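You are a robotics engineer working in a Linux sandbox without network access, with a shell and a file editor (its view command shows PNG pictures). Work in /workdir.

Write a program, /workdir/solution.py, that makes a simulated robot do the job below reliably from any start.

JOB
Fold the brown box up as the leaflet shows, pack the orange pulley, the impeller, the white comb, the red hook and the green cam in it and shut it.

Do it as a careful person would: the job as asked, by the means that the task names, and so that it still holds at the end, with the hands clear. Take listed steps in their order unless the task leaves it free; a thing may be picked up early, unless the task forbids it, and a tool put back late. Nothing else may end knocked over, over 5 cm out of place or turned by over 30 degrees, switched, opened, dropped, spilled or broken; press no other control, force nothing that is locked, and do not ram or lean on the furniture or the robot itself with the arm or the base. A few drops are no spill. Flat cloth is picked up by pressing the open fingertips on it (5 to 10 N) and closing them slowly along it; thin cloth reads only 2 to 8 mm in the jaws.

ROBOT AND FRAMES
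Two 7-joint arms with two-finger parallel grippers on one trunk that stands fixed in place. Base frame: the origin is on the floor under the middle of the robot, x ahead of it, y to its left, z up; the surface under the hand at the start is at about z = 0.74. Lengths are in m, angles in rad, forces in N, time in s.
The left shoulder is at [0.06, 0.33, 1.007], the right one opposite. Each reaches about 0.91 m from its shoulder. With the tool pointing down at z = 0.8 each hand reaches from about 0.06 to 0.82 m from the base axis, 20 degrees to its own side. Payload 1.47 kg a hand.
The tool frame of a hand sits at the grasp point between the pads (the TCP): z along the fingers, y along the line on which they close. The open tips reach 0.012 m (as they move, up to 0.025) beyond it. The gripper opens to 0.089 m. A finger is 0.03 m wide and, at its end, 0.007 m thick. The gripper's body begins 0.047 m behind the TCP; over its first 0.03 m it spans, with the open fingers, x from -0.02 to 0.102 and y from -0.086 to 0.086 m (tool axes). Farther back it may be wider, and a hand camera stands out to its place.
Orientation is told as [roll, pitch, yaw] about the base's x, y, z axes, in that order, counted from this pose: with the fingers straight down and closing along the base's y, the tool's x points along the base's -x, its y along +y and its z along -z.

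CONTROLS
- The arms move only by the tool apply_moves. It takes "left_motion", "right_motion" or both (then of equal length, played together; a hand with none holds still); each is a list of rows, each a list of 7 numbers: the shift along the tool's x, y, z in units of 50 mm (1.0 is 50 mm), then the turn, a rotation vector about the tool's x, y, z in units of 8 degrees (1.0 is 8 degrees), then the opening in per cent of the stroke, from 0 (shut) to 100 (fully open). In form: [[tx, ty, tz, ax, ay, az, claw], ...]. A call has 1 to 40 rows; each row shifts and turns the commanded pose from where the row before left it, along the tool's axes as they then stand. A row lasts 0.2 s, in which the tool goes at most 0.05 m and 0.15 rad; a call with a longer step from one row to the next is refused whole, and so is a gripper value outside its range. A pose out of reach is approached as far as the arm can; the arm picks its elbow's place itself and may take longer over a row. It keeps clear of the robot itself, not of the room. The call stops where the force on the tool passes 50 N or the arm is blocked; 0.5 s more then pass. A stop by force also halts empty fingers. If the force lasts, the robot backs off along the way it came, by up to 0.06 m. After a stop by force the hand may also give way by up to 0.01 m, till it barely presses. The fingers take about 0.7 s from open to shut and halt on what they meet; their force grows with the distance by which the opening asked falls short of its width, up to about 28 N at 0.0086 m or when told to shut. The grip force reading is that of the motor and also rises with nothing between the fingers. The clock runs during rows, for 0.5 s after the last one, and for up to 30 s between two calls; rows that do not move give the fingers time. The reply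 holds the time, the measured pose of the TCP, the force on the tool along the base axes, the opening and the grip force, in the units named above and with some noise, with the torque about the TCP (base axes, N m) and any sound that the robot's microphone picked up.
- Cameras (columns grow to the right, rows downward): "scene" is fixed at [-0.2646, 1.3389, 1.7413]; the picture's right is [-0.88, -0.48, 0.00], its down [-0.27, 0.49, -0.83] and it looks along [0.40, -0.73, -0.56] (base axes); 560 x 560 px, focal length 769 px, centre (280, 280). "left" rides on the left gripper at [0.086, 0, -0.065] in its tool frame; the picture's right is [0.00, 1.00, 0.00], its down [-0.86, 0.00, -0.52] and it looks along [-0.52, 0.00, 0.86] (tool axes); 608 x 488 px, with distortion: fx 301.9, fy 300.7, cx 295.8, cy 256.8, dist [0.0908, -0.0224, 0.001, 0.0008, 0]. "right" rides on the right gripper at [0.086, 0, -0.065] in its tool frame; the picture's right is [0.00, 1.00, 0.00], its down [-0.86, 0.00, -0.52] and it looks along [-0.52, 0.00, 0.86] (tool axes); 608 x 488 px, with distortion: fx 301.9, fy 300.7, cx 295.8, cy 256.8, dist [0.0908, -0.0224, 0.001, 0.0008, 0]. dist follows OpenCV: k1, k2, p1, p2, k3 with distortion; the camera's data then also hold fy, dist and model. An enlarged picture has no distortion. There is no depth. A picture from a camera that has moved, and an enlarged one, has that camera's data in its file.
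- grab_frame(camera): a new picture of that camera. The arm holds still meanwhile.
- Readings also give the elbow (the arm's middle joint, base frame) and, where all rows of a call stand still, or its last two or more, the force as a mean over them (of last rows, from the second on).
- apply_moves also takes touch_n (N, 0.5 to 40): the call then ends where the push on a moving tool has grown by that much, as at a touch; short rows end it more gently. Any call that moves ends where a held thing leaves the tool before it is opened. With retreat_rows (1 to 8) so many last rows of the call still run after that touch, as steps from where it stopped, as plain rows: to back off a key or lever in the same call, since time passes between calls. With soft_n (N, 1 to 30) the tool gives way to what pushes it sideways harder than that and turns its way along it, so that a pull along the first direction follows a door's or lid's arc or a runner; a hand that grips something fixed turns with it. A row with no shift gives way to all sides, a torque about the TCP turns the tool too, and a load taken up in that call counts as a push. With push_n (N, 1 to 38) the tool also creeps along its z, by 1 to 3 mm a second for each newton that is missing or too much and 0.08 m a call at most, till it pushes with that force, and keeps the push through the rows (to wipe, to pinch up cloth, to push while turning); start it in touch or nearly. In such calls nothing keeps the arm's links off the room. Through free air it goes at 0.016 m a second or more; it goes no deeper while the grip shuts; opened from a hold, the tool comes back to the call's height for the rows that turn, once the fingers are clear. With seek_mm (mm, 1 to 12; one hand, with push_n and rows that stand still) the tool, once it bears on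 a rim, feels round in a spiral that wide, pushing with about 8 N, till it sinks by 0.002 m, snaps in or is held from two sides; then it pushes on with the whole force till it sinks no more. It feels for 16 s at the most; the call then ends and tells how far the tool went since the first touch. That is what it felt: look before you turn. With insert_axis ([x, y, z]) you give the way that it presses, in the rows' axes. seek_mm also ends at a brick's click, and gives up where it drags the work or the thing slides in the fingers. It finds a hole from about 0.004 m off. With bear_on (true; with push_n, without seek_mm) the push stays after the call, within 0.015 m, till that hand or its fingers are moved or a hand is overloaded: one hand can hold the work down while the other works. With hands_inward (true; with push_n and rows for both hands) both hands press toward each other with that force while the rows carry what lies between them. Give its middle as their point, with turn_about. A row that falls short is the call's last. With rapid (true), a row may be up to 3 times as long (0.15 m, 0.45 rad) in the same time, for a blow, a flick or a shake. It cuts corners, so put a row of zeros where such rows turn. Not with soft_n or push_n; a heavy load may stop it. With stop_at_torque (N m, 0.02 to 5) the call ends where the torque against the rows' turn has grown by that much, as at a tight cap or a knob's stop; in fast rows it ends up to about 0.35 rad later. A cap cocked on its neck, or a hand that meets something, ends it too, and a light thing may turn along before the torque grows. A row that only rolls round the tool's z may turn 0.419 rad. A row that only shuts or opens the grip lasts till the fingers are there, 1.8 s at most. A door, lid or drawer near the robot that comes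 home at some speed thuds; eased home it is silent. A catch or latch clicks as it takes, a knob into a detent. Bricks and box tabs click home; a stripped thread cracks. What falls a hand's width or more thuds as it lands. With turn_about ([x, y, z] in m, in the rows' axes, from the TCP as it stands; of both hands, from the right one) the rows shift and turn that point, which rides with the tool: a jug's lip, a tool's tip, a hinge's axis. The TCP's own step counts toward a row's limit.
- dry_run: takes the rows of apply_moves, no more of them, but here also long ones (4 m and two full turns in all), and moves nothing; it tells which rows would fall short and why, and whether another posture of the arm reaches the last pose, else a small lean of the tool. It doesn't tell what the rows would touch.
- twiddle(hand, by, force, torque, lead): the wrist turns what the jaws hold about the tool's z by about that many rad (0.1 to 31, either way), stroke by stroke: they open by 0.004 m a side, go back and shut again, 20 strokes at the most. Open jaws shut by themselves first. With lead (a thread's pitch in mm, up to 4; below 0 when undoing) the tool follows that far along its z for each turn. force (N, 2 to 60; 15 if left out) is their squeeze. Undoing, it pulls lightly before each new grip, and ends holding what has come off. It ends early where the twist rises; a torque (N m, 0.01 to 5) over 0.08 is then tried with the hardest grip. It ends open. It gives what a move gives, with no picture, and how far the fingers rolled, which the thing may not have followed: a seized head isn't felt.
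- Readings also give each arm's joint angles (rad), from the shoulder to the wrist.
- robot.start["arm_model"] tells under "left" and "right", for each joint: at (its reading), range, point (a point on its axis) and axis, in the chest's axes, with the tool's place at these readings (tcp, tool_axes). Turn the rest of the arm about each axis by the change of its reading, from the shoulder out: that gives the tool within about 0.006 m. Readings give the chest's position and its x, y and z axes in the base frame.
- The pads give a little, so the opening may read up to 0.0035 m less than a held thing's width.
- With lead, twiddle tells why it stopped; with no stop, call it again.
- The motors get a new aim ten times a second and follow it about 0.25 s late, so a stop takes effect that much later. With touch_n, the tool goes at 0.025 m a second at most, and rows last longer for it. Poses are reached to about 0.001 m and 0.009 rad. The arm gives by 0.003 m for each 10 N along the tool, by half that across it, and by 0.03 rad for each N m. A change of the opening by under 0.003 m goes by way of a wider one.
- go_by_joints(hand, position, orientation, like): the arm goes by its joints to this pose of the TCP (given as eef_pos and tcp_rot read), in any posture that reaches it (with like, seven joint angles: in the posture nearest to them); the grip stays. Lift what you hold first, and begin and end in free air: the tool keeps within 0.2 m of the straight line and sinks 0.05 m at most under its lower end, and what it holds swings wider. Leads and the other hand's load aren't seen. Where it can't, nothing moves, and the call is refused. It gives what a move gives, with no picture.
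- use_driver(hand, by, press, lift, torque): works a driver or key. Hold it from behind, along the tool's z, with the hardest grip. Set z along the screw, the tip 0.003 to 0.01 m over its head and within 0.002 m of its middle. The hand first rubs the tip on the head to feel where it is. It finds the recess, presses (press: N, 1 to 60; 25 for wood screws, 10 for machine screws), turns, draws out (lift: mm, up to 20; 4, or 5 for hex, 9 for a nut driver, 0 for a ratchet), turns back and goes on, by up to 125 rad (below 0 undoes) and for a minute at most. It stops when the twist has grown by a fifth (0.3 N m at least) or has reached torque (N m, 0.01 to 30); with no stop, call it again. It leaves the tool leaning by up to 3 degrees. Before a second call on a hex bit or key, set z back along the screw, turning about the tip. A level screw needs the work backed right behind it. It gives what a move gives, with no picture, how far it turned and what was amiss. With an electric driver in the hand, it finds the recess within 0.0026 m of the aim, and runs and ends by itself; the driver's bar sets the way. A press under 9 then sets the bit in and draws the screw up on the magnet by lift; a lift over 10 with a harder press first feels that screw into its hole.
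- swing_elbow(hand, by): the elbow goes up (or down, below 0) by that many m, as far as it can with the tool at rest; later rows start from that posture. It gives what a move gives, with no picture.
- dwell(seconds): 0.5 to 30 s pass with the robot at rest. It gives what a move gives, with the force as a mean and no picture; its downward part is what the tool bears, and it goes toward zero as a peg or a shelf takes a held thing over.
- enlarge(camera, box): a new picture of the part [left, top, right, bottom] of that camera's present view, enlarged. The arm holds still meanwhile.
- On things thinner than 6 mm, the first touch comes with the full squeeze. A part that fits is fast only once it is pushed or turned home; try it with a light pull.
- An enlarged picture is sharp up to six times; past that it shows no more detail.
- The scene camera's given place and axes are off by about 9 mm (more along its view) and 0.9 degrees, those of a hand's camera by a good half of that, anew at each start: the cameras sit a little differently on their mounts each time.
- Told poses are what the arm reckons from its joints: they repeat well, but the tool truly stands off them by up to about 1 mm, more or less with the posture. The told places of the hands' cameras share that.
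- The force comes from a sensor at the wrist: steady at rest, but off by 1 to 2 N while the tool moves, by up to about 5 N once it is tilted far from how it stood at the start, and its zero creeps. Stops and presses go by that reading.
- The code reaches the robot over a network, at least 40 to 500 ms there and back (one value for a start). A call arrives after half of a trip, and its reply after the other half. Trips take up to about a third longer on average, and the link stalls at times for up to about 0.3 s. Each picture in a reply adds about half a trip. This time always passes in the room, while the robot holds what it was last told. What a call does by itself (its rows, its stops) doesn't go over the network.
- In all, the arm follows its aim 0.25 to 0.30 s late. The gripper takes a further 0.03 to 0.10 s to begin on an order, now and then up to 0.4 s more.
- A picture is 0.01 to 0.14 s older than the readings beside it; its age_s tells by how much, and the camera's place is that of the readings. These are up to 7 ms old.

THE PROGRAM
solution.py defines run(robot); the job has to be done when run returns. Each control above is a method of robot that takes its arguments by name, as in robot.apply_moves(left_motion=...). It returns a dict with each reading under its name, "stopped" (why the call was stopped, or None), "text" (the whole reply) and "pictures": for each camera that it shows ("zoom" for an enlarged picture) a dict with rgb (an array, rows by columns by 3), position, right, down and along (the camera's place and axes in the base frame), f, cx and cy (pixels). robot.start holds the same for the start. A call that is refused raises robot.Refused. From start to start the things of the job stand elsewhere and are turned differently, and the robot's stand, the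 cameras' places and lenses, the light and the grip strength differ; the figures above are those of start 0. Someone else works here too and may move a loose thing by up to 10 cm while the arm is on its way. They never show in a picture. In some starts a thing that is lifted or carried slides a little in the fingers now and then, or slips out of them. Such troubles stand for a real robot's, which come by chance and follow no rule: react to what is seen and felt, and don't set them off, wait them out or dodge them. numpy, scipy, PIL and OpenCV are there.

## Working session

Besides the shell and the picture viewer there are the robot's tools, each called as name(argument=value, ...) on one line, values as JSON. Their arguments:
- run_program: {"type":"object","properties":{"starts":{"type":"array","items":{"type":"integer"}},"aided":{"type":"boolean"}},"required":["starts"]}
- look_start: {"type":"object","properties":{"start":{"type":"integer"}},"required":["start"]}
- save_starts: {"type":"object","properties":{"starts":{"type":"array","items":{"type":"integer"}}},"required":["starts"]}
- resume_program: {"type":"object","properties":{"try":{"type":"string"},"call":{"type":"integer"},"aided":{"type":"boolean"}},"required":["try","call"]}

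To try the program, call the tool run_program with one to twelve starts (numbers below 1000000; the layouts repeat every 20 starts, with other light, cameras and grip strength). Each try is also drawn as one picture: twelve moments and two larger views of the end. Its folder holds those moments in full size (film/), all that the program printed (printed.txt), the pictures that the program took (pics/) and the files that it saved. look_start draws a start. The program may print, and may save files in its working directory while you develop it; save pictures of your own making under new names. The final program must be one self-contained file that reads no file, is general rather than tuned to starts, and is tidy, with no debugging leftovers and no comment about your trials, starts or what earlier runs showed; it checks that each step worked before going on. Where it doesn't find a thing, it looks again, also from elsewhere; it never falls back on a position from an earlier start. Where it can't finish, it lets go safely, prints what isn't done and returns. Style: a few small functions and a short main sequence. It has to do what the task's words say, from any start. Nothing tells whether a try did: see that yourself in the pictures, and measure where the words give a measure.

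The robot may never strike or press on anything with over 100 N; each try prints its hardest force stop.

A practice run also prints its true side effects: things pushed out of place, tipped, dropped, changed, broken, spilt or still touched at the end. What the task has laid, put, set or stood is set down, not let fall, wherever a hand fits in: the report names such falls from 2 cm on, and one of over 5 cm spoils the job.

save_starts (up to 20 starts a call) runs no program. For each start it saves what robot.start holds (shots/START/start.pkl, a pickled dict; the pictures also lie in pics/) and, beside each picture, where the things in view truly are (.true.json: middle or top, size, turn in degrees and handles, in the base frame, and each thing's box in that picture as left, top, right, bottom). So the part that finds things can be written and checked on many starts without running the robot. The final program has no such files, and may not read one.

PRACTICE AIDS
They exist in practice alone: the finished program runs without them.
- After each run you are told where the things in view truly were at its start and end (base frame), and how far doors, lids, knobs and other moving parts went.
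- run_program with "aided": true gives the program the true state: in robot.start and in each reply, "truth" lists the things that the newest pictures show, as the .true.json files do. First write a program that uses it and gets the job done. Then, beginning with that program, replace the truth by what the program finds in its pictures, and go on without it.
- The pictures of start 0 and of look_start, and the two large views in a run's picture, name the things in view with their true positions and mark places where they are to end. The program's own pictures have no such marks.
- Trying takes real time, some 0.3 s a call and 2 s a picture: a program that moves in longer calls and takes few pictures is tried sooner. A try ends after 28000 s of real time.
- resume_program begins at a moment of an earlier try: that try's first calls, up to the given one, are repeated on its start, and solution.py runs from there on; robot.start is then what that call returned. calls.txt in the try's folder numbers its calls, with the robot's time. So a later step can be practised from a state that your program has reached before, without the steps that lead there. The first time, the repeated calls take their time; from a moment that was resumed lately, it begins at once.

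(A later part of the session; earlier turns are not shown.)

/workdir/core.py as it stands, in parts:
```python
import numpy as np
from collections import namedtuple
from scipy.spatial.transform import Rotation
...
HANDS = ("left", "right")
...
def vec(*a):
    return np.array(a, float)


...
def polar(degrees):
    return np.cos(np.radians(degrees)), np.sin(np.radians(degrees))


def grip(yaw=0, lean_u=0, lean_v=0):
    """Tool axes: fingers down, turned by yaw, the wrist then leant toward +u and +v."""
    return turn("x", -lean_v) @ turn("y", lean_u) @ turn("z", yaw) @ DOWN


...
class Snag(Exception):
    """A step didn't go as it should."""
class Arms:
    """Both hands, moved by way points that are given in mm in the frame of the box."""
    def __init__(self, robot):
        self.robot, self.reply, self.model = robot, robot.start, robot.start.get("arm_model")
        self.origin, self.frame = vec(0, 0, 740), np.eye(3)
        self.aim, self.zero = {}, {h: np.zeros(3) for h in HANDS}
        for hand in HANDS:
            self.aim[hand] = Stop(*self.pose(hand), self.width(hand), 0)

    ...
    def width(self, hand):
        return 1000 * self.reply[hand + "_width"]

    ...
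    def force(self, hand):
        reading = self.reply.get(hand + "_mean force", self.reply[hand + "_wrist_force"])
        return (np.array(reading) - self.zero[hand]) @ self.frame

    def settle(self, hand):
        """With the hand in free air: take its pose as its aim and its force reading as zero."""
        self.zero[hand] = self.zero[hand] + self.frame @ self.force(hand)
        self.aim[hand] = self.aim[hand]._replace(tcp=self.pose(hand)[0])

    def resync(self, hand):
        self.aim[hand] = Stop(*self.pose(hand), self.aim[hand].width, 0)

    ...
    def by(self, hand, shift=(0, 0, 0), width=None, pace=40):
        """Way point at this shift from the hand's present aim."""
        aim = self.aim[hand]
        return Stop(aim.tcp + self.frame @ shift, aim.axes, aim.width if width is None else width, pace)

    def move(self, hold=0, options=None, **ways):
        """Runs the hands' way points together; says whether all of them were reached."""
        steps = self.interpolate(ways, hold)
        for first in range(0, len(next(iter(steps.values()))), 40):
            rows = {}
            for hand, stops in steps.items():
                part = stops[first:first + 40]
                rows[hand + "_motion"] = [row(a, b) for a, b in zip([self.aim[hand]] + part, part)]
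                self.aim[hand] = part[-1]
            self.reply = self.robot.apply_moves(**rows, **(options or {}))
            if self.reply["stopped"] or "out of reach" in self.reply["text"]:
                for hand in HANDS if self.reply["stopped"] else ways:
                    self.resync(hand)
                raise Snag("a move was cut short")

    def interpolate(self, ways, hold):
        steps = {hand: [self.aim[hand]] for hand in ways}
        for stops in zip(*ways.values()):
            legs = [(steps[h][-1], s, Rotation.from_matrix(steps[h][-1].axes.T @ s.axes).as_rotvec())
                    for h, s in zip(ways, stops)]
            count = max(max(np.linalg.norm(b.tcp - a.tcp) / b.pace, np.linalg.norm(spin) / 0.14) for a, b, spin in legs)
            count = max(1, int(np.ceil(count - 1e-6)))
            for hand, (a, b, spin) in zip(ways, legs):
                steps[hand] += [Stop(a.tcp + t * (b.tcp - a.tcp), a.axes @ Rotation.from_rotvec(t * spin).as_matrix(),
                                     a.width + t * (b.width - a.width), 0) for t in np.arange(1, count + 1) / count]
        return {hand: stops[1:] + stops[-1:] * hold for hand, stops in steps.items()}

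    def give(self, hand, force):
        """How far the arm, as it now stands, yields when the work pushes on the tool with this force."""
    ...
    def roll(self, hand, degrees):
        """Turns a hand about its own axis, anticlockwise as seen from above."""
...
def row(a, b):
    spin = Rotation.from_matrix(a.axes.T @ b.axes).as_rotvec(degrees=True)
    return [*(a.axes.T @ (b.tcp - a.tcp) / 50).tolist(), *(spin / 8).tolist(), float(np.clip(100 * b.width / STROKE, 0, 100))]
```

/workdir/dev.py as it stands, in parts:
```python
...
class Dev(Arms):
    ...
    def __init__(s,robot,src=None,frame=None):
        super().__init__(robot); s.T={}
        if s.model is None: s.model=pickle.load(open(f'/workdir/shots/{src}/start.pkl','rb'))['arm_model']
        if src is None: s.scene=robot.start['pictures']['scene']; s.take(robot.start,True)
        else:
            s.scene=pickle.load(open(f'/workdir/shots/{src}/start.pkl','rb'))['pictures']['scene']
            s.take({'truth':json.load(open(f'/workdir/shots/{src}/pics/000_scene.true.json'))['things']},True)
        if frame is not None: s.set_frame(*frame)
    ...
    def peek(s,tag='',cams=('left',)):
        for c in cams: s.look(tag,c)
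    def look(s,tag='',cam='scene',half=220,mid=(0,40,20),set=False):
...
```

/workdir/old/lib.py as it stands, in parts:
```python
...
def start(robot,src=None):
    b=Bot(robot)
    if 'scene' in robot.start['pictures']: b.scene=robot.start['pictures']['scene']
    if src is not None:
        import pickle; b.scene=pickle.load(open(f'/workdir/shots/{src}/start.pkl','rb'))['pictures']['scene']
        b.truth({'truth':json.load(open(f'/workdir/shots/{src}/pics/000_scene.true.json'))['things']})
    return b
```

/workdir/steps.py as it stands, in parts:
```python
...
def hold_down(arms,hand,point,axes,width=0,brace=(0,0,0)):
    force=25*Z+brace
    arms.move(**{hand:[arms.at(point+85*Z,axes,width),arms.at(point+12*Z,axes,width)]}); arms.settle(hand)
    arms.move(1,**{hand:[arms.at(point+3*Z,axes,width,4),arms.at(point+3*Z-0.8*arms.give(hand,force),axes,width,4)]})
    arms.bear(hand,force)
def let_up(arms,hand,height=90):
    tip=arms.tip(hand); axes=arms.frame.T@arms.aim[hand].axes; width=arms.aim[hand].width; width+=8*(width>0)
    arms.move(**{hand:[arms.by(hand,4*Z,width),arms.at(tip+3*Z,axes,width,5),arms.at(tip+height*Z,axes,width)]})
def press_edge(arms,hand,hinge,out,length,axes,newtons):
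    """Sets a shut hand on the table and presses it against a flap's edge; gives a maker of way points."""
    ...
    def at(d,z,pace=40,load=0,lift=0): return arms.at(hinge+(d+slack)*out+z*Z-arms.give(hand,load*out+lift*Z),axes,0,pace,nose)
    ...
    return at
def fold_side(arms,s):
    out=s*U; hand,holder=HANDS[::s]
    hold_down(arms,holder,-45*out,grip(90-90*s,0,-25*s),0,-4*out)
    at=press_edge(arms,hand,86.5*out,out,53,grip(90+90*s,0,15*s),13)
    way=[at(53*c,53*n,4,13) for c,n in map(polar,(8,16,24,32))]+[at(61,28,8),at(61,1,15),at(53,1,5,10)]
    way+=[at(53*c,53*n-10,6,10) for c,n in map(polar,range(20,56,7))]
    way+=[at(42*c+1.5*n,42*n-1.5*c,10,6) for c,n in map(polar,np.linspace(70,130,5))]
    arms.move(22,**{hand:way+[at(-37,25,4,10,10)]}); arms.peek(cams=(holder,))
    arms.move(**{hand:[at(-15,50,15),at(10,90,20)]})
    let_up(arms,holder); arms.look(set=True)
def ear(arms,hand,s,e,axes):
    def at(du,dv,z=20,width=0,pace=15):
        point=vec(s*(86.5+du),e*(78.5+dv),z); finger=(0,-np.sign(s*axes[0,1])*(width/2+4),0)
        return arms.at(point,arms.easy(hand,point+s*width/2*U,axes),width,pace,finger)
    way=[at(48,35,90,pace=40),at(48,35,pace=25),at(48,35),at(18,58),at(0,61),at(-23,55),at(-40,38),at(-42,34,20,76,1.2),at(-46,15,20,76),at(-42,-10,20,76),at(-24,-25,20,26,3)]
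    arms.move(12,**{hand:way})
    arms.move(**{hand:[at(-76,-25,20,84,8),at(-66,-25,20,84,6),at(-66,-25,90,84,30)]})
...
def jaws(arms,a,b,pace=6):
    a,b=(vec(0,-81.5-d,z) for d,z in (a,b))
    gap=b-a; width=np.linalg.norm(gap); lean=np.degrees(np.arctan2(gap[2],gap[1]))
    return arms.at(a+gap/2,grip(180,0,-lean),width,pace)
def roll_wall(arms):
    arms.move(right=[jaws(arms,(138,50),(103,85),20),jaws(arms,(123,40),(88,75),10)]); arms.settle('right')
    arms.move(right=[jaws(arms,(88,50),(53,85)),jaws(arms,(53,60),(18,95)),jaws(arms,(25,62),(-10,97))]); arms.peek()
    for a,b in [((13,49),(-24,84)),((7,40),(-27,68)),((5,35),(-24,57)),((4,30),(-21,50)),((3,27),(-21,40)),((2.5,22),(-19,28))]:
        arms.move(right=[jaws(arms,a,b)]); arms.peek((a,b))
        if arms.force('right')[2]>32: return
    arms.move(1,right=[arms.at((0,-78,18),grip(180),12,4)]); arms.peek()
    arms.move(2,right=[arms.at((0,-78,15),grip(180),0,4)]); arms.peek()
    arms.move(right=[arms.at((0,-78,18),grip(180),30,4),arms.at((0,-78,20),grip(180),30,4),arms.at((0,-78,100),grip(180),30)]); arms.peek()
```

```bash
cd /workdir && python - <<'EOF'
import re
s=open('core.py').read()
old=s[s.index('    def move(self, hold=0'):s.index('    def interpolate')]
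new='''    def move(self, hold=0, options=None, **ways):
        """Runs the hands' way points together. Card that slides off the fingers is no reason to stop."""
        steps = self.interpolate(ways, hold)
        while any(steps.values()):
            rows = {}
            for hand, stops in steps.items():
                rows[hand + "_motion"] = [row(a, b) for a, b in zip([self.aim[hand]] + stops, stops[:40])]
                self.aim[hand] = stops[:40][-1]
            self.reply = self.robot.apply_moves(**rows, **(options or {}))
            stopped, done = self.reply["stopped"], 40
            if stopped and "left the tool" in stopped and not self.carrying:
                done = int(re.search(r"row (\\d+)", self.reply["text"]).group(1))
                for hand in ways:
                    self.resync(hand)
                    self.aim[hand] = self.aim[hand]._replace(width=self.width(hand))
                steps = self.interpolate({hand: [s._replace(pace=20) for s in stops[done - 1:]] for hand, stops in steps.items()}, 0)
                continue
            if stopped or "out of reach" in self.reply["text"]:
                for hand in HANDS if stopped else ways:
                    self.resync(hand)
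                raise Snag("a move was cut short")
            steps = {hand: stops[40:] for hand, stops in steps.items()}

'''
s=s.replace(old,new).replace('import numpy as np\n','import re\nimport numpy as np\n').replace("        self.aim, self.zero = {}, {h","        self.carrying = False\n        self.aim, self.zero = {}, {h")
open('core.py','w').write(s)
EOF
cat > solution.py <<'EOF'
import sys; sys.path.insert(0,'/workdir')
from dev import *
from steps import *
def run(robot):
    a=Dev(robot,10,(400,181,1)); a.verbose=True
    print(repr(robot.start['stopped'])); print(robot.start['text'])
    arms=a
    a.hide=('lbe','rbe')
    for p,b in [((3,27),(-21,40)),((2.5,22),(-19,28))]:
        arms.move(right=[jaws(arms,p,b)]); arms.peek((p,b))
        if arms.force('right')[2]>32: return
    arms.move(1,right=[arms.at((0,-78,18),grip(180),12,4)]); arms.peek()
    arms.move(2,right=[arms.at((0,-78,15),grip(180),0,4)]); arms.peek()
    arms.move(right=[arms.at((0,-78,18),grip(180),30,4),arms.at((0,-78,20),grip(180),30,4),arms.at((0,-78,100),grip(180),30)]); arms.peek()
EOF
```

```text
(no output)
```

resume_program(try="runs/040_start10", call=70, aided=true)

```text
start 10: the program ran to its end; ended at 216 s after 14 calls; force stops 0; side effects: order box is still touched; picture: runs/041_start10/film.png
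truly, at the start (base frame, m): brown box middle [0.4, 0.18, 0.741], turned 1.0 degrees; orange pulley middle [0.331, -0.085, 0.748], turned 23.0 degrees; brown box inside top [0.4, 0.182, 0.743], turned 1.0 degrees; impeller middle [0.444, -0.093, 0.748], turned 101.0 degrees; white comb middle [0.584, 0.038, 0.748], turned -97.0 degrees; red hook middle [0.455, -0.177, 0.748], turned 105.0 degrees; green cam middle [0.368, -0.194, 0.748], turned -44.0 degrees; brown box right side middle [0.513, 0.182, 0.741], turned to -0.0 degrees (shut 90.0, open 0.0); brown box right back ear middle [0.511, 0.29, 0.741], turned to 0.0 degrees (shut 90.0, open 0.0); brown box back wall middle [0.398, 0.288, 0.741], turned to -0.0 degrees (shut 90.0, open 0.0); yellow plug middle [0.434, -0.276, 0.745], turned -90.0 degrees; brown box right front ear middle [0.516, 0.075, 0.741], turned to -0.0 degrees (shut 90.0, open 0.0); brown box right lid wing middle [0.498, 0.397, 0.741], turned to 0.0 degrees (shut 90.0, open 0.0); brown box front wall middle [0.403, 0.072, 0.741], turned to -0.0 degrees (shut 90.0, open 0.0); yellow plug middle [0.434, -0.324, 0.745], turned -90.0 degrees; brown box lid middle [0.396, 0.391, 0.741], turned to 0.0 degrees (shut 90.0, open 0.0)
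truly, at the end (base frame, m): brown box middle [0.403, 0.167, 0.741], turned 0.0 degrees; orange pulley middle [0.331, -0.085, 0.748], turned 23.0 degrees; brown box inside top [0.403, 0.169, 0.743], turned 0.0 degrees; impeller middle [0.444, -0.093, 0.748], turned 101.0 degrees; white comb middle [0.584, 0.038, 0.748], turned -97.0 degrees; red hook middle [0.455, -0.177, 0.748], turned 105.0 degrees; green cam middle [0.368, -0.194, 0.748], turned -44.0 degrees; brown box back wall middle [0.403, 0.275, 0.741], turned to 0.0 degrees (shut 90.0, open 0.0); brown box left back ear middle [0.344, 0.249, 0.77], turned to 81.3 degrees (shut 90.0, open 0.0); brown box right back ear middle [0.461, 0.248, 0.769], turned to 84.1 degrees (shut 90.0, open 0.0); brown box inner wall middle [0.404, 0.073, 0.806], turned to 33.2 degrees (shut 90.0, open 0.0); brown box wall top middle [0.404, 0.052, 0.786], turned to 56.4 degrees (shut 90.0, open 0.0); brown box left side middle [0.315, 0.166, 0.768], turned to 86.7 degrees (shut 90.0, open 0.0); brown box front wall middle [0.404, 0.068, 0.762], turned to 50.2 degrees (shut 90.0, open 0.0); brown box right side middle [0.491, 0.167, 0.768], turned to 87.5 degrees (shut 90.0, open 0.0); brown box left front ear middle [0.345, 0.086, 0.77], turned to 85.7 degrees (shut 90.0, open 0.0)
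truly, parts that move: brown box right side turns from 90 (shut) to 0 (open) degrees: -0 at the start, -0 to 90.1 on the way, 87.5 at the end; brown box right back ear turns from 90 (shut) to 0 (open) degrees: 0 at the start, -18.3 to 151.9 on the way, 84.1 at the end; brown box back wall turns from 90 (shut) to 0 (open) degrees: -0 at the start, -1.2 to 0.2 on the way, 0 at the end; brown box right front ear turns from 90 (shut) to 0 (open) degrees: -0 at the start, -18.3 to 152.1 on the way, 89.6 at the end; brown box right lid wing turns from 90 (shut) to 0 (open) degrees: 0 at the start, 0 to 0 on the way, 0 at the end; brown box front wall turns from 90 (shut) to 0 (open) degrees: -0 at the start, -0 to 90.8 on the way, 50.2 at the end; brown box lid turns from 90 (shut) to 0 (open) degrees: 0 at the start, -0.2 to 0 on the way, -0.2 at the end; brown box wall top turns from 90 (shut) to 0 (open) degrees: 0 at the start, 0 to 96.9 on the way, 56.4 at the end
'stopped in row 2 (right hand): the held thing left the tool; the commanded pose is now the measured one'
t: 201.5
left_eef_pos: [0.3994, 0.2306, 0.7675]
left_tcp_rot: [-0.002, -0.168, -1.557]
left_wrist_force: [-2.4, -0.2, 6.5]
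left_moment: [0.04, 0.09, -0.04]
left_width: 0.05
left_grasp_force: 1.8
left_joint angles: [1.281, 0.101, -1.0, 2.672, 0.611, 0.438, 1.312]
left_elbow: [0.1192, 0.287, 1.2962]
right_eef_pos: [0.4001, 0.0938, 0.802]
right_tcp_rot: [-0.688, 0.005, -3.119]
right_wrist_force: [1.4, 1.4, 2.7]
right_moment: [0.15, 0.03, -0.01]
right_width: 0.0327
right_grasp_force: 2.7
right_joint angles: [1.515, 0.485, -0.766, 2.197, 1.655, 0.74, -0.55]
right_elbow: [0.106, -0.162, 1.248]
right joints allow a turn about the tool's z of: [3.491, -2.443]
chest position: [-0.0001, -0.0001, 1.0069]
chest axes: [[1.0, 0.0, 0.0001], [0.0, 1.0, 0.0], [-0.0001, 0.0, 1.0]]
stopped in row 2 (right hand): the held thing left the tool; the commanded pose is now the measured one
[207.2] run:10 R(-0.3 -72.2 34.5) e(-0 0 1) F(1 1 4) w30.5
   LOOK ((3, 27), (-21, 40)) ([0.0, 0.0, 1.0], 1.0, 0) fw88 iw34 lfe90 ls90 rfe90 wt96
[210.4] run:10 R(-0.3 -72.6 26.5) e(-0 1 1) F(-2 -0 5) w23.2
   LOOK ((2.5, 22), (-19, 28)) ([-0.0, -1.0, 1.0], 1.0, 0) fw89 iw55 lfe90 ls90 rfe90 wt96
[212.0] run:12 R(1.3 -74.0 26.1) e(1 4 8) F(-3 1 15) w19.2
   LOOK  ([2.0, -0.0, 1.0], 1.0, 0) fw89 iw63 lfe90 ls90 rfe90 wt97
[213.6] run:13 R(1.3 -74.0 26.1) e(1 4 12) F(-5 -1 22) w19.2
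   LOOK  ([2.0, -0.0, 1.0], 1.0, 0) fw89 iw64 lfe90 ls90 rfe90 wt96
[215.9] run:14 R(0.3 -78.8 99.5) e(0 -1 -1) F(-0 0 0) w29.7
   LOOK  ([3.0, -14.0, 1.0], 0.0, 0) fw50 iw33 lfe86 ls87 rs88 wt56
```

```bash
cd /workdir && python - <<'EOF'
s=open('core.py').read()
old=s[s.index('    def move(self, hold=0'):s.index('    def interpolate')]
new='''    def move(self, hold=0, options=None, **ways):
        """Runs the hands' way points together. Card that slides off the fingers is no reason to stop."""
        steps = self.interpolate(ways, hold)
        while any(steps.values()):
            rows = {hand + "_motion": [row(a, b) for a, b in zip([self.aim[hand]] + stops, stops[:40])]
                    for hand, stops in steps.items()}
            self.reply = self.robot.apply_moves(**rows, **(options or {}))
            stopped = self.reply["stopped"] or ""
            if "left the tool" in stopped and not self.carrying:
                steps = self.take_up(steps, int(re.search(r"row (\\d+)", stopped + " row 40").group(1)))
                continue
            self.aim.update({hand: stops[:40][-1] for hand, stops in steps.items()})
            if stopped or "out of reach" in self.reply["text"]:
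                for hand in HANDS if stopped else ways:
                    self.resync(hand)
                raise Snag("a move was cut short")
            steps = {hand: stops[40:] for hand, stops in steps.items()}

    def take_up(self, steps, number):
        """The steps that are left after a stop in this row, for both hands, as a stop slackens both."""
        left = {hand: stops[min(number, len(stops)) - 1:] for hand, stops in steps.items()}
        count = len(next(iter(left.values())))
        ways = {hand: [stop._replace(pace=50) for stop in left.get(hand, [self.aim[hand]] * count)] for hand in HANDS}
        for hand in HANDS:
            self.resync(hand)
            ways[hand].insert(0, ways[hand][0]._replace(pace=4))
        return self.interpolate(ways, 0)

'''
s=s.replace(old,new)
open('core.py','w').write(s)
s=open('steps.py').read()
old=s[s.index('def roll_wall'):]
new='''def roll_wall(arms):
    arms.move(right=[jaws(arms,(138,50),(103,85),20),jaws(arms,(123,40),(88,75),10)]); arms.settle('right')
    arms.move(right=[jaws(arms,(88,50),(53,85)),jaws(arms,(53,60),(18,95)),jaws(arms,(25,62),(-10,97))]); arms.peek()
    for a,b in [((13,49),(-24,84)),((7,40),(-27,68)),((5,35),(-24,57)),((4,30),(-21,50)),((3,27),(-21,40)),((2.5,20),(-26,28)),((2.5,12),(-33,14)),((2,12),(-24,12)),((1.5,13),(-16,13)),((1.5,13),(-9,13))]:
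        arms.move(1,right=[jaws(arms,a,b)]); arms.peek((a,b))
        if arms.force('right')[2]>32: return
    arms.move(2,right=[arms.at((0,-78,13),grip(180),0,4)]); arms.peek()
    arms.move(right=[arms.at((0,-78,18),grip(180),30,4),arms.at((0,-78,20),grip(180),30,4),arms.at((0,-78,100),grip(180),30)]); arms.peek()
'''
s=s.replace(old,new)
open('steps.py','w').write(s)
EOF
cat > solution.py <<'EOF'
import sys; sys.path.insert(0,'/workdir')
from dev import *
from steps import *
def run(robot):
    a=Dev(robot,10,(400,181,1)); a.verbose=True
    a.hide=('lbe','rbe')
    print(robot.start['left_wrist_force'])
    a.aim['left']=a.by('left',-a.give('left',vec(0,0,25)))
    roll_wall(a)
    print(a.reply['left_wrist_force'])
EOF
```

```text
(no output)
```

resume_program(try="runs/040_start10", call=60, aided=true)

```text
start 10: the program ran to its end; ended at 221 s after 29 calls; force stops 0; side effects: order box is still touched; picture: runs/042_start10/film.png
truly, at the start (base frame, m): brown box middle [0.4, 0.18, 0.741], turned 1.0 degrees; orange pulley middle [0.331, -0.085, 0.748], turned 23.0 degrees; brown box inside top [0.4, 0.182, 0.743], turned 1.0 degrees; impeller middle [0.444, -0.093, 0.748], turned 101.0 degrees; white comb middle [0.584, 0.038, 0.748], turned -97.0 degrees; red hook middle [0.455, -0.177, 0.748], turned 105.0 degrees; green cam middle [0.368, -0.194, 0.748], turned -44.0 degrees; brown box right side middle [0.513, 0.182, 0.741], turned to -0.0 degrees (shut 90.0, open 0.0); brown box right back ear middle [0.511, 0.29, 0.741], turned to 0.0 degrees (shut 90.0, open 0.0); brown box back wall middle [0.398, 0.288, 0.741], turned to -0.0 degrees (shut 90.0, open 0.0); yellow plug middle [0.434, -0.276, 0.745],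 turned -90.0 degrees; brown box right front ear middle [0.516, 0.075, 0.741], turned to -0.0 degrees (shut 90.0, open 0.0); brown box right lid wing middle [0.498, 0.397, 0.741], turned to 0.0 degrees (shut 90.0, open 0.0); brown box front wall middle [0.403, 0.072, 0.741], turned to -0.0 degrees (shut 90.0, open 0.0); yellow plug middle [0.434, -0.324, 0.745], turned -90.0 degrees; brown box lid middle [0.396, 0.391, 0.741], turned to 0.0 degrees (shut 90.0, open 0.0)
truly, at the end (base frame, m): brown box middle [0.4, 0.181, 0.741], turned 1.0 degrees; orange pulley middle [0.331, -0.085, 0.748], turned 23.0 degrees; brown box inside top [0.4, 0.182, 0.743], turned 1.0 degrees; impeller middle [0.444, -0.093, 0.748], turned 101.0 degrees; white comb middle [0.584, 0.038, 0.748], turned -97.0 degrees; red hook middle [0.455, -0.177, 0.748], turned 105.0 degrees; green cam middle [0.368, -0.194, 0.748], turned -44.0 degrees; brown box back wall middle [0.399, 0.289, 0.742], turned to 0.3 degrees (shut 90.0, open 0.0); brown box right back ear middle [0.457, 0.262, 0.768], turned to 85.2 degrees (shut 90.0, open 0.0); brown box left back ear middle [0.342, 0.26, 0.768], turned to 87.0 degrees (shut 90.0, open 0.0); brown box wall top middle [0.402, 0.102, 0.795], turned to 78.6 degrees (shut 90.0, open 0.0); brown box inner wall middle [0.402, 0.106, 0.77], turned to 100.5 degrees (shut 90.0, open 0.0); brown box front wall middle [0.402, 0.099, 0.768], turned to 89.6 degrees (shut 90.0, open 0.0); brown box right side middle [0.487, 0.182, 0.768], turned to 89.8 degrees (shut 90.0, open 0.0); brown box left side middle [0.314, 0.179, 0.768], turned to 89.7 degrees (shut 90.0, open 0.0); brown box right front ear middle [0.459, 0.103, 0.768], turned to 89.6 degrees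 (shut 90.0, open 0.0)
truly, parts that move: brown box right side turns from 90 (shut) to 0 (open) degrees: -0 at the start, -0 to 90.1 on the way, 89.8 at the end; brown box right back ear turns from 90 (shut) to 0 (open) degrees: 0 at the start, -18.3 to 151.9 on the way, 85.2 at the end; brown box back wall turns from 90 (shut) to 0 (open) degrees: -0 at the start, -1.2 to 0.3 on the way, 0.3 at the end; brown box right front ear turns from 90 (shut) to 0 (open) degrees: -0 at the start, -18.3 to 152.1 on the way, 89.6 at the end; brown box right lid wing turns from 90 (shut) to 0 (open) degrees: 0 at the start, 0 to 0 on the way, 0 at the end; brown box front wall turns from 90 (shut) to 0 (open) degrees: -0 at the start, -0 to 90.8 on the way, 89.6 at the end; brown box lid turns from 90 (shut) to 0 (open) degrees: 0 at the start, -0.2 to 0 on the way, -0.2 at the end; brown box wall top turns from 90 (shut) to 0 (open) degrees: 0 at the start, 0 to 97.3 on the way, 78.6 at the end
[-2.9, 1.6, 24.8]
[190.0] roll_wall:52 R(0.6 -186.7 57.2) e(1 0 -0) F(0 -0 -0) w49.7
[194.6] roll_wall:53 R(-0.2 -89.7 79.8) e(-0 -1 0) F(0 -1 -0) w49.7
   LOOK  ([0.0, 0.0, 1.0], 1.0, 0) fw86 iw4 lfe89 ls83 rfe89 wt22
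[197.1] roll_wall:55 R(-0.2 -75.8 68.0) e(-0 0 1) F(0 -1 2) w51.3
   LOOK ((13, 49), (-24, 84)) ([0.0, 0.0, 1.0], 1.0, 0) fw91 iw9 lfe93 ls83 rfe93 wt32
[198.7] roll_wall:55 R(0.6 -70.5 57.4) e(1 1 3) F(1 1 5) w44.8
   LOOK ((7, 40), (-27, 68)) ([0.0, 0.0, 1.0], 1.0, 0) fw91 iw12 lfe95 ls83 rfe94 wt48
[200.3] roll_wall:55 R(0.4 -71.1 48.9) e(0 1 3) F(0 1 5) w37.3
   LOOK ((5, 35), (-24, 57)) ([0.0, 0.0, 1.0], 1.0, 0) fw85 iw13 lfe90 ls86 rfe90 wt75
[203.6] roll_wall:55 R(0.8 -72.0 42.5) e(1 1 2) F(2 3 5) w32.7
   LOOK ((4, 30), (-21, 50)) ([0.0, 0.0, 1.0], 1.0, 0) fw86 iw10 lfe89 rfe89 rs89 wt91
[207.5] roll_wall:55 R(0.9 -71.7 35.4) e(1 1 2) F(1 1 6) w28.1
   LOOK ((3, 27), (-21, 40)) ([0.0, 0.0, 1.0], 1.0, 0) fw88 iw32 lfe90 rfe90 rs90 wt97
[209.7] roll_wall:55 R(0.3 -69.0 24.3) e(0 1 0) F(-0 1 5) w29.2
   LOOK ((2.5, 20), (-26, 28)) ([0.0, 0.0, 1.0], 1.0, 0) fw88 iw46 lfe90 rfe90 rs90 wt97
[212.0] roll_wall:55 R(0.0 -65.8 12.1) e(0 0 -1) F(-0 2 3) w35.9
   LOOK ((2.5, 12), (-33, 14)) ([0.0, 0.0, 1.0], 1.0, 0) fw89 iw50 lfe90 rfe90 rs90 wt97
[213.4] roll_wall:55 R(-0.2 -69.8 11.1) e(-0 1 -1) F(-1 2 1) w26.7
   LOOK ((2, 12), (-24, 12)) ([0.0, 0.0, 1.0], 1.0, 0) fw89 iw61 lfe90 rfe90 rs90 wt97
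[214.8] roll_wall:55 R(-0.4 -72.1 11.3) e(-0 2 -2) F(0 5 -1) w22.7
   LOOK ((1.5, 13), (-16, 13)) ([0.0, 0.0, 1.0], 1.0, 0) fw89 iw74 lfe90 rfe90 rs90 wt89
[216.8] roll_wall:55 R(-0.3 -75.8 12.1) e(-0 2 -1) F(-1 4 1) w15.1
   LOOK ((1.5, 13), (-9, 13)) ([0.0, 0.0, 1.0], 1.0, 0) fw89 iw100 lfe90 rfe90 rs90 wt73
[218.4] roll_wall:57 R(-0.4 -78.4 12.1) e(-0 -0 -0) F(-2 0 3) w9.2
   LOOK  ([0.0, 0.0, 1.0], 1.0, 0) fw90 iw109 lfe90 rfe90 rs90 wt71
[220.4] roll_wall:58 R(-1.0 -77.9 99.1) e(-1 0 -1) F(-1 1 1) w30.5
   LOOK  ([0.0, 0.0, 1.0], 1.0, 0) fw90 iw101 lfe90 ls90 rs90 wt78
[-3.3, 0.1, 30.1]
```

```bash
cd /workdir && grep -il "click\|sound" runs/*/printed.txt; tail -3 runs/042_start10/calls.txt
cat > solution.py <<'EOF'
import sys; sys.path.insert(0,'/workdir')
from dev import *
from steps import *
def run(robot):
    a=Dev(robot,10,(400,181,1)); a.verbose=True
    a.hide=('lbe','rbe')
    a.move(right=[a.at((0,-74,75),grip(180),0)]); a.settle('right')
    for z in (58,55,53,51,49):
        a.move(2,right=[a.at((0,-74,z),grip(180),0,3)]); a.peek(z)
    a.move(10,right=[a.by('right')]); a.peek()
    a.move(right=[a.at((0,-74,100),grip(180),0)]); a.peek()
    a.look(cam='right')
EOF
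```

```text
87 218.5 s grab_frame
88 220.4 s apply_moves
89 220.5 s grab_frame
```

resume_program(try="runs/042_start10", call=89, aided=true)

```text
start 10: the program ran to its end; ended at 236 s after 16 calls; force stops 0; side effects: order box is still touched; picture: runs/043_start10/film.png
truly, at the start (base frame, m): brown box middle [0.4, 0.18, 0.741], turned 1.0 degrees; orange pulley middle [0.331, -0.085, 0.748], turned 23.0 degrees; brown box inside top [0.4, 0.182, 0.743], turned 1.0 degrees; impeller middle [0.444, -0.093, 0.748], turned 101.0 degrees; white comb middle [0.584, 0.038, 0.748], turned -97.0 degrees; red hook middle [0.455, -0.177, 0.748], turned 105.0 degrees; green cam middle [0.368, -0.194, 0.748], turned -44.0 degrees; brown box right side middle [0.513, 0.182, 0.741], turned to -0.0 degrees (shut 90.0, open 0.0); brown box right back ear middle [0.511, 0.29, 0.741], turned to 0.0 degrees (shut 90.0, open 0.0); brown box back wall middle [0.398, 0.288, 0.741], turned to -0.0 degrees (shut 90.0, open 0.0); yellow plug middle [0.434, -0.276, 0.745], turned -90.0 degrees; brown box right front ear middle [0.516, 0.075, 0.741], turned to -0.0 degrees (shut 90.0, open 0.0); brown box right lid wing middle [0.498, 0.397, 0.741], turned to 0.0 degrees (shut 90.0, open 0.0); brown box front wall middle [0.403, 0.072, 0.741], turned to -0.0 degrees (shut 90.0, open 0.0); yellow plug middle [0.434, -0.324, 0.745], turned -90.0 degrees; brown box lid middle [0.396, 0.391, 0.741], turned to 0.0 degrees (shut 90.0, open 0.0)
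truly, at the end (base frame, m): brown box middle [0.401, 0.181, 0.741], turned 1.0 degrees; orange pulley middle [0.331, -0.085, 0.748], turned 23.0 degrees; brown box inside top [0.401, 0.182, 0.743], turned 1.0 degrees; impeller middle [0.444, -0.093, 0.748], turned 101.0 degrees; white comb middle [0.584, 0.038, 0.748], turned -97.0 degrees; red hook middle [0.455, -0.177, 0.748], turned 105.0 degrees; green cam middle [0.368, -0.194, 0.748], turned -44.0 degrees; brown box back wall middle [0.399, 0.289, 0.742], turned to 0.3 degrees (shut 90.0, open 0.0); brown box right back ear middle [0.457, 0.262, 0.768], turned to 85.2 degrees (shut 90.0, open 0.0); brown box left back ear middle [0.342, 0.26, 0.768], turned to 87.0 degrees (shut 90.0, open 0.0); brown box wall top middle [0.402, 0.102, 0.795], turned to 81.6 degrees (shut 90.0, open 0.0); brown box inner wall middle [0.402, 0.106, 0.769], turned to 97.5 degrees (shut 90.0, open 0.0); brown box front wall middle [0.402, 0.099, 0.768], turned to 89.5 degrees (shut 90.0, open 0.0); brown box right side middle [0.487, 0.182, 0.768], turned to 89.8 degrees (shut 90.0, open 0.0); brown box left side middle [0.314, 0.179, 0.768], turned to 89.6 degrees (shut 90.0, open 0.0); brown box right front ear middle [0.459, 0.103, 0.768], turned to 89.6 degrees (shut 90.0, open 0.0)
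truly, parts that move: brown box right side turns from 90 (shut) to 0 (open) degrees: -0 at the start, -0 to 90.1 on the way, 89.8 at the end; brown box right back ear turns from 90 (shut) to 0 (open) degrees: 0 at the start, 0 to 85.3 on the way, 85.2 at the end; brown box back wall turns from 90 (shut) to 0 (open) degrees: -0 at the start, -0 to 0.3 on the way, 0.3 at the end; brown box right front ear turns from 90 (shut) to 0 (open) degrees: -0 at the start, -0 to 94.5 on the way, 89.6 at the end; brown box right lid wing turns from 90 (shut) to 0 (open) degrees: 0 at the start, 0 to 0 on the way, 0 at the end; brown box front wall turns from 90 (shut) to 0 (open) degrees: -0 at the start, -0 to 90.8 on the way, 89.5 at the end; brown box lid turns from 90 (shut) to 0 (open) degrees: 0 at the start, -0.3 to 0 on the way, -0.3 at the end; brown box left back ear turns from 90 (shut) to 0 (open) degrees: 87 at the start, 87 to 87 on the way, 87 at the end
[222.1] run:7 R(0.2 -74.0 74.4) e(0 -0 -1) F(-0 0 0)
[224.5] run:9 R(0.4 -73.6 58.5) e(0 0 0) F(0 0 0)
   LOOK 58 ([0.0, 0.0, 1.0], 1.0, 0) fw90 iw100 lfe90 ls90 rfe90 rs90 wt79
[226.1] run:9 R(0.7 -72.9 57.0) e(1 1 2) F(-1 -1 3) heard: click, click
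   LOOK 55 ([0.0, 0.0, 1.0], 1.0, 0) fw90 iw98 lfe90 ls90 rfe90 rs90 wt81
[227.7] run:9 R(0.7 -72.9 56.8) e(1 1 4) F(-1 -1 5)
   LOOK 53 ([1.0, -0.0, 1.0], 1.0, 0) fw90 iw98 lfe90 ls90 rfe90 rs90 wt81
[229.3] run:9 R(0.7 -72.2 56.4) e(1 2 5) F(-2 -1 8)
   LOOK 51 ([1.0, -0.0, 1.0], 1.0, 0) fw90 iw98 lfe90 ls90 rfe90 rs90 wt81
[230.8] run:9 R(0.8 -72.0 56.1) e(1 2 7) F(-3 -1 12)
   LOOK 49 ([1.0, -0.0, 1.0], 1.0, 0) fw90 iw98 lfe90 ls90 rfe90 rs90 wt81
[234.2] run:10 R(1.0 -72.0 56.1) e(1 2 7) F(-3 -1 11)
   LOOK  ([1.0, -0.0, 1.0], 1.0, 0) fw90 iw98 lfe90 ls90 rfe90 rs90 wt81
[235.6] run:11 R(-0.2 -73.4 100.8) e(-0 1 1) F(-0 -0 -0)
   LOOK  ([1.0, -0.0, 1.0], 1.0, 0) fw90 iw98 lfe90 ls90 rfe90 rs90 wt82
   LOOK  ([1.0, -0.0, 1.0], 1.0, 0) fw90 iw98 ls90 rfe90 rs90 wt82
```

```bash
cd /workdir
ls *.png old/*.png 2>/dev/null | head -50; tail -2 runs/043_start10/calls.txt; ls runs/001*/pics runs/002*/pics | head -40
```

```text
104 235.8 s grab_frame
105 236.0 s grab_frame
runs/002_start6/pics:
000_left.json
000_left.png
000_right.json
000_right.png
000_scene.json
000_scene.png
001_zoom.json
001_zoom.png
002_zoom.json
002_zoom.png
003_zoom.json
003_zoom.png
004_zoom.json
004_zoom.png
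005_zoom.json
005_zoom.png
006_zoom.json
006_zoom.png
007_zoom.json
007_zoom.png
008_zoom.json
008_zoom.png
009_zoom.json
009_zoom.png
010_zoom.json
010_zoom.png
011_zoom.json
011_zoom.pngls: cannot access 'runs/001*/pics': No such file or directory
```

```bash
cd /workdir && cat mont.py; python mont.py /tmp/m.png 4 300 runs/002_start6/pics/0{01,02,03,04,05,06,07,08,09,10,11}_zoom.png
```

```text
import sys,glob
from PIL import Image, ImageDraw
import os
# usage: mont.py out cols size files...
out,cols,size=sys.argv[1],int(sys.argv[2]),int(sys.argv[3]); fs=sys.argv[4:]
ims=[Image.open(f).convert('RGB') for f in fs]
ims=[im.resize((size,int(size*im.height/im.width)),Image.LANCZOS) for im in ims]
h=max(i.height for i in ims); rows=-(-len(ims)//cols)
W=Image.new('RGB',(cols*size,rows*h))
for i,im in enumerate(ims):
    ImageDraw.Draw(im).text((3,3),os.path.basename(fs[i]),fill=(255,255,0)); W.paste(im,((i%cols)*size,(i//cols)*h))
W.save(out)
```

View /tmp/m.png

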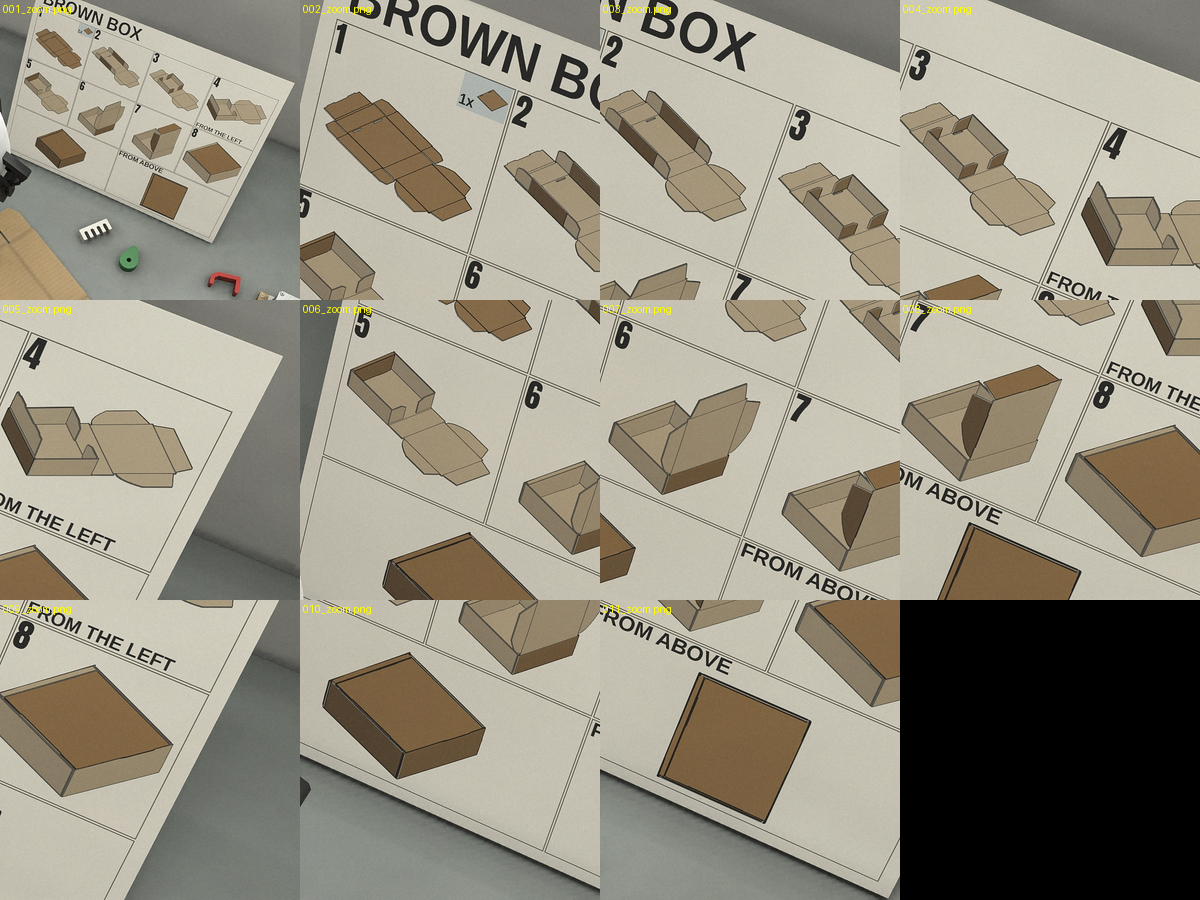

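```bash
cd /workdir && python - <<'EOF'
s=open('steps.py').read()
old=s[s.index('def fold_side'):s.index('def ear(')]
new='''def fold_panel(arms,hand,hinge,out,length,axes,angle):
    at=press_edge(arms,hand,hinge,out,length,axes,13); r=0.8*length
    way=[at(length*c,length*n,4,13) for c,n in map(polar,(8,16,24,32))]+[at(length+8,length*.53,8),at(length+8,1,15),at(length,1,5,10)]
    way+=[at(length*c,length*n-10,6,10) for c,n in map(polar,range(20,56,7))]
    way+=[at(r*c+1.5*n,r*n-1.5*c,10,6) for c,n in map(polar,np.linspace(70,130,5))]
    c,n=polar(angle)
    arms.move(22,**{hand:way+[at(r*c,r*n+3,4,10*n,-10*c)]}); arms.peek(cams=(HANDS[hand=='left'],))
    arms.move(**{hand:[at(-15,50,15),at(10,90,20)]})
def fold_side(arms,s):
    out=s*U; hand,holder=HANDS[::s]
    hold_down(arms,holder,-45*out,grip(90-90*s,0,-25*s),0,-4*out)
    fold_panel(arms,hand,86.5*out,out,53,grip(90+90*s,0,15*s),150)
    let_up(arms,holder); arms.look(set=True)
def fold_wing(arms,s):
    out=s*U; hand,holder=HANDS[::s]
    hold_down(arms,holder,225*V-45*out,grip(90-90*s,0,-25*s),0,-4*out)
    fold_panel(arms,hand,228*V+82*out,out,44.5,grip(90+90*s,0,20*s),155)
    let_up(arms,holder); arms.peek(cams=(holder,))
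def fold_flap(arms):
    hold_down(arms,'right',160*V,grip(90,0,-25),0,-4*V)
    fold_panel(arms,'left',288*V,V,44,grip(270),160)
    let_up(arms,'right'); arms.peek(cams=('right',))
def slide_tray(arms,dv):
    arms.move(right=[arms.at((0,-78,90),grip(180),40),arms.at((0,-78,30),grip(180),40,20),arms.at((0,-78,30),grip(180),0,20)])
    arms.move(right=[arms.at((0,-78+dv,30),grip(180),0,15),arms.at((0,-78+dv,30),grip(180),40,15),arms.at((0,-78+dv,30),grip(180),40,15),arms.at((0,-78+dv,100),grip(180),40)])
    arms.look(cam='right',set=True)
'''
s=s.replace(old,new)
open('steps.py','w').write(s)
EOF
cat > solution.py <<'EOF'
import sys; sys.path.insert(0,'/workdir')
from dev import *
from steps import *
def run(robot):
    a=Dev(robot,10,(401,181,1)); a.verbose=True
    a.hide=('lfe','rfe','fw','iw','wt','ls','rs')
    let_up(a,'left',120)
    slide_tray(a,-100)
    a.move(left=[a.at((45,260,150),grip(270))],right=[a.at((-100,0,130),grip(180))]); a.roll('left',-90); a.roll('right',180)
    fold_wing(a,-1); fold_wing(a,1)
    a.move(left=[a.at((0,350,120),grip(270))],right=[a.at((0,160,120),grip(90,0,-25))])
    fold_flap(a)
EOF
tail -c 600 runs/043_start10/printed.txt; grep -n "joints allow" -r runs/04*/printed.txt | head
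```

```text
ls90 rfe90 rs90 wt81
[229.3] run:9 R(0.7 -72.2 56.4) e(1 2 5) F(-2 -1 8)
   LOOK 51 ([1.0, -0.0, 1.0], 1.0, 0) fw90 iw98 lfe90 ls90 rfe90 rs90 wt81
[230.8] run:9 R(0.8 -72.0 56.1) e(1 2 7) F(-3 -1 12)
   LOOK 49 ([1.0, -0.0, 1.0], 1.0, 0) fw90 iw98 lfe90 ls90 rfe90 rs90 wt81
[234.2] run:10 R(1.0 -72.0 56.1) e(1 2 7) F(-3 -1 11)
   LOOK  ([1.0, -0.0, 1.0], 1.0, 0) fw90 iw98 lfe90 ls90 rfe90 rs90 wt81
[235.6] run:11 R(-0.2 -73.4 100.8) e(-0 1 1) F(-0 -0 -0)
   LOOK  ([1.0, -0.0, 1.0], 1.0, 0) fw90 iw98 lfe90 ls90 rfe90 rs90 wt82
   LOOK  ([1.0, -0.0, 1.0], 1.0, 0) fw90 iw98 ls90 rfe90 rs90 wt82
runs/041_start10/printed.txt:19:right joints allow a turn about the tool's z of: [3.491, -2.443]
```

```bash
cd /workdir && sed -i "s/hold_down(arms,'right',160\*V,grip(90,0,-25),0,-4\*V)/hold_down(arms,'right',190*V,grip(0,0,-25),0,-4*V)/" steps.py && sed -i "s/right=\[a.at((0,160,120),grip(90,0,-25))\]/right=[a.at((0,190,120),grip(0,0,-25))]/" solution.py && grep -n "fold_flap" -A3 steps.py && cat solution.py
```

```text
37:def fold_flap(arms):
38-    hold_down(arms,'right',190*V,grip(0,0,-25),0,-4*V)
39-    fold_panel(arms,'left',288*V,V,44,grip(270),160)
40-    let_up(arms,'right'); arms.peek(cams=('right',))
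import sys; sys.path.insert(0,'/workdir')
from dev import *
from steps import *
def run(robot):
    a=Dev(robot,10,(401,181,1)); a.verbose=True
    a.hide=('lfe','rfe','fw','iw','wt','ls','rs')
    let_up(a,'left',120)
    slide_tray(a,-100)
    a.move(left=[a.at((45,260,150),grip(270))],right=[a.at((-100,0,130),grip(180))]); a.roll('left',-90); a.roll('right',180)
    fold_wing(a,-1); fold_wing(a,1)
    a.move(left=[a.at((0,350,120),grip(270))],right=[a.at((0,190,120),grip(0,0,-25))])
    fold_flap(a)
```

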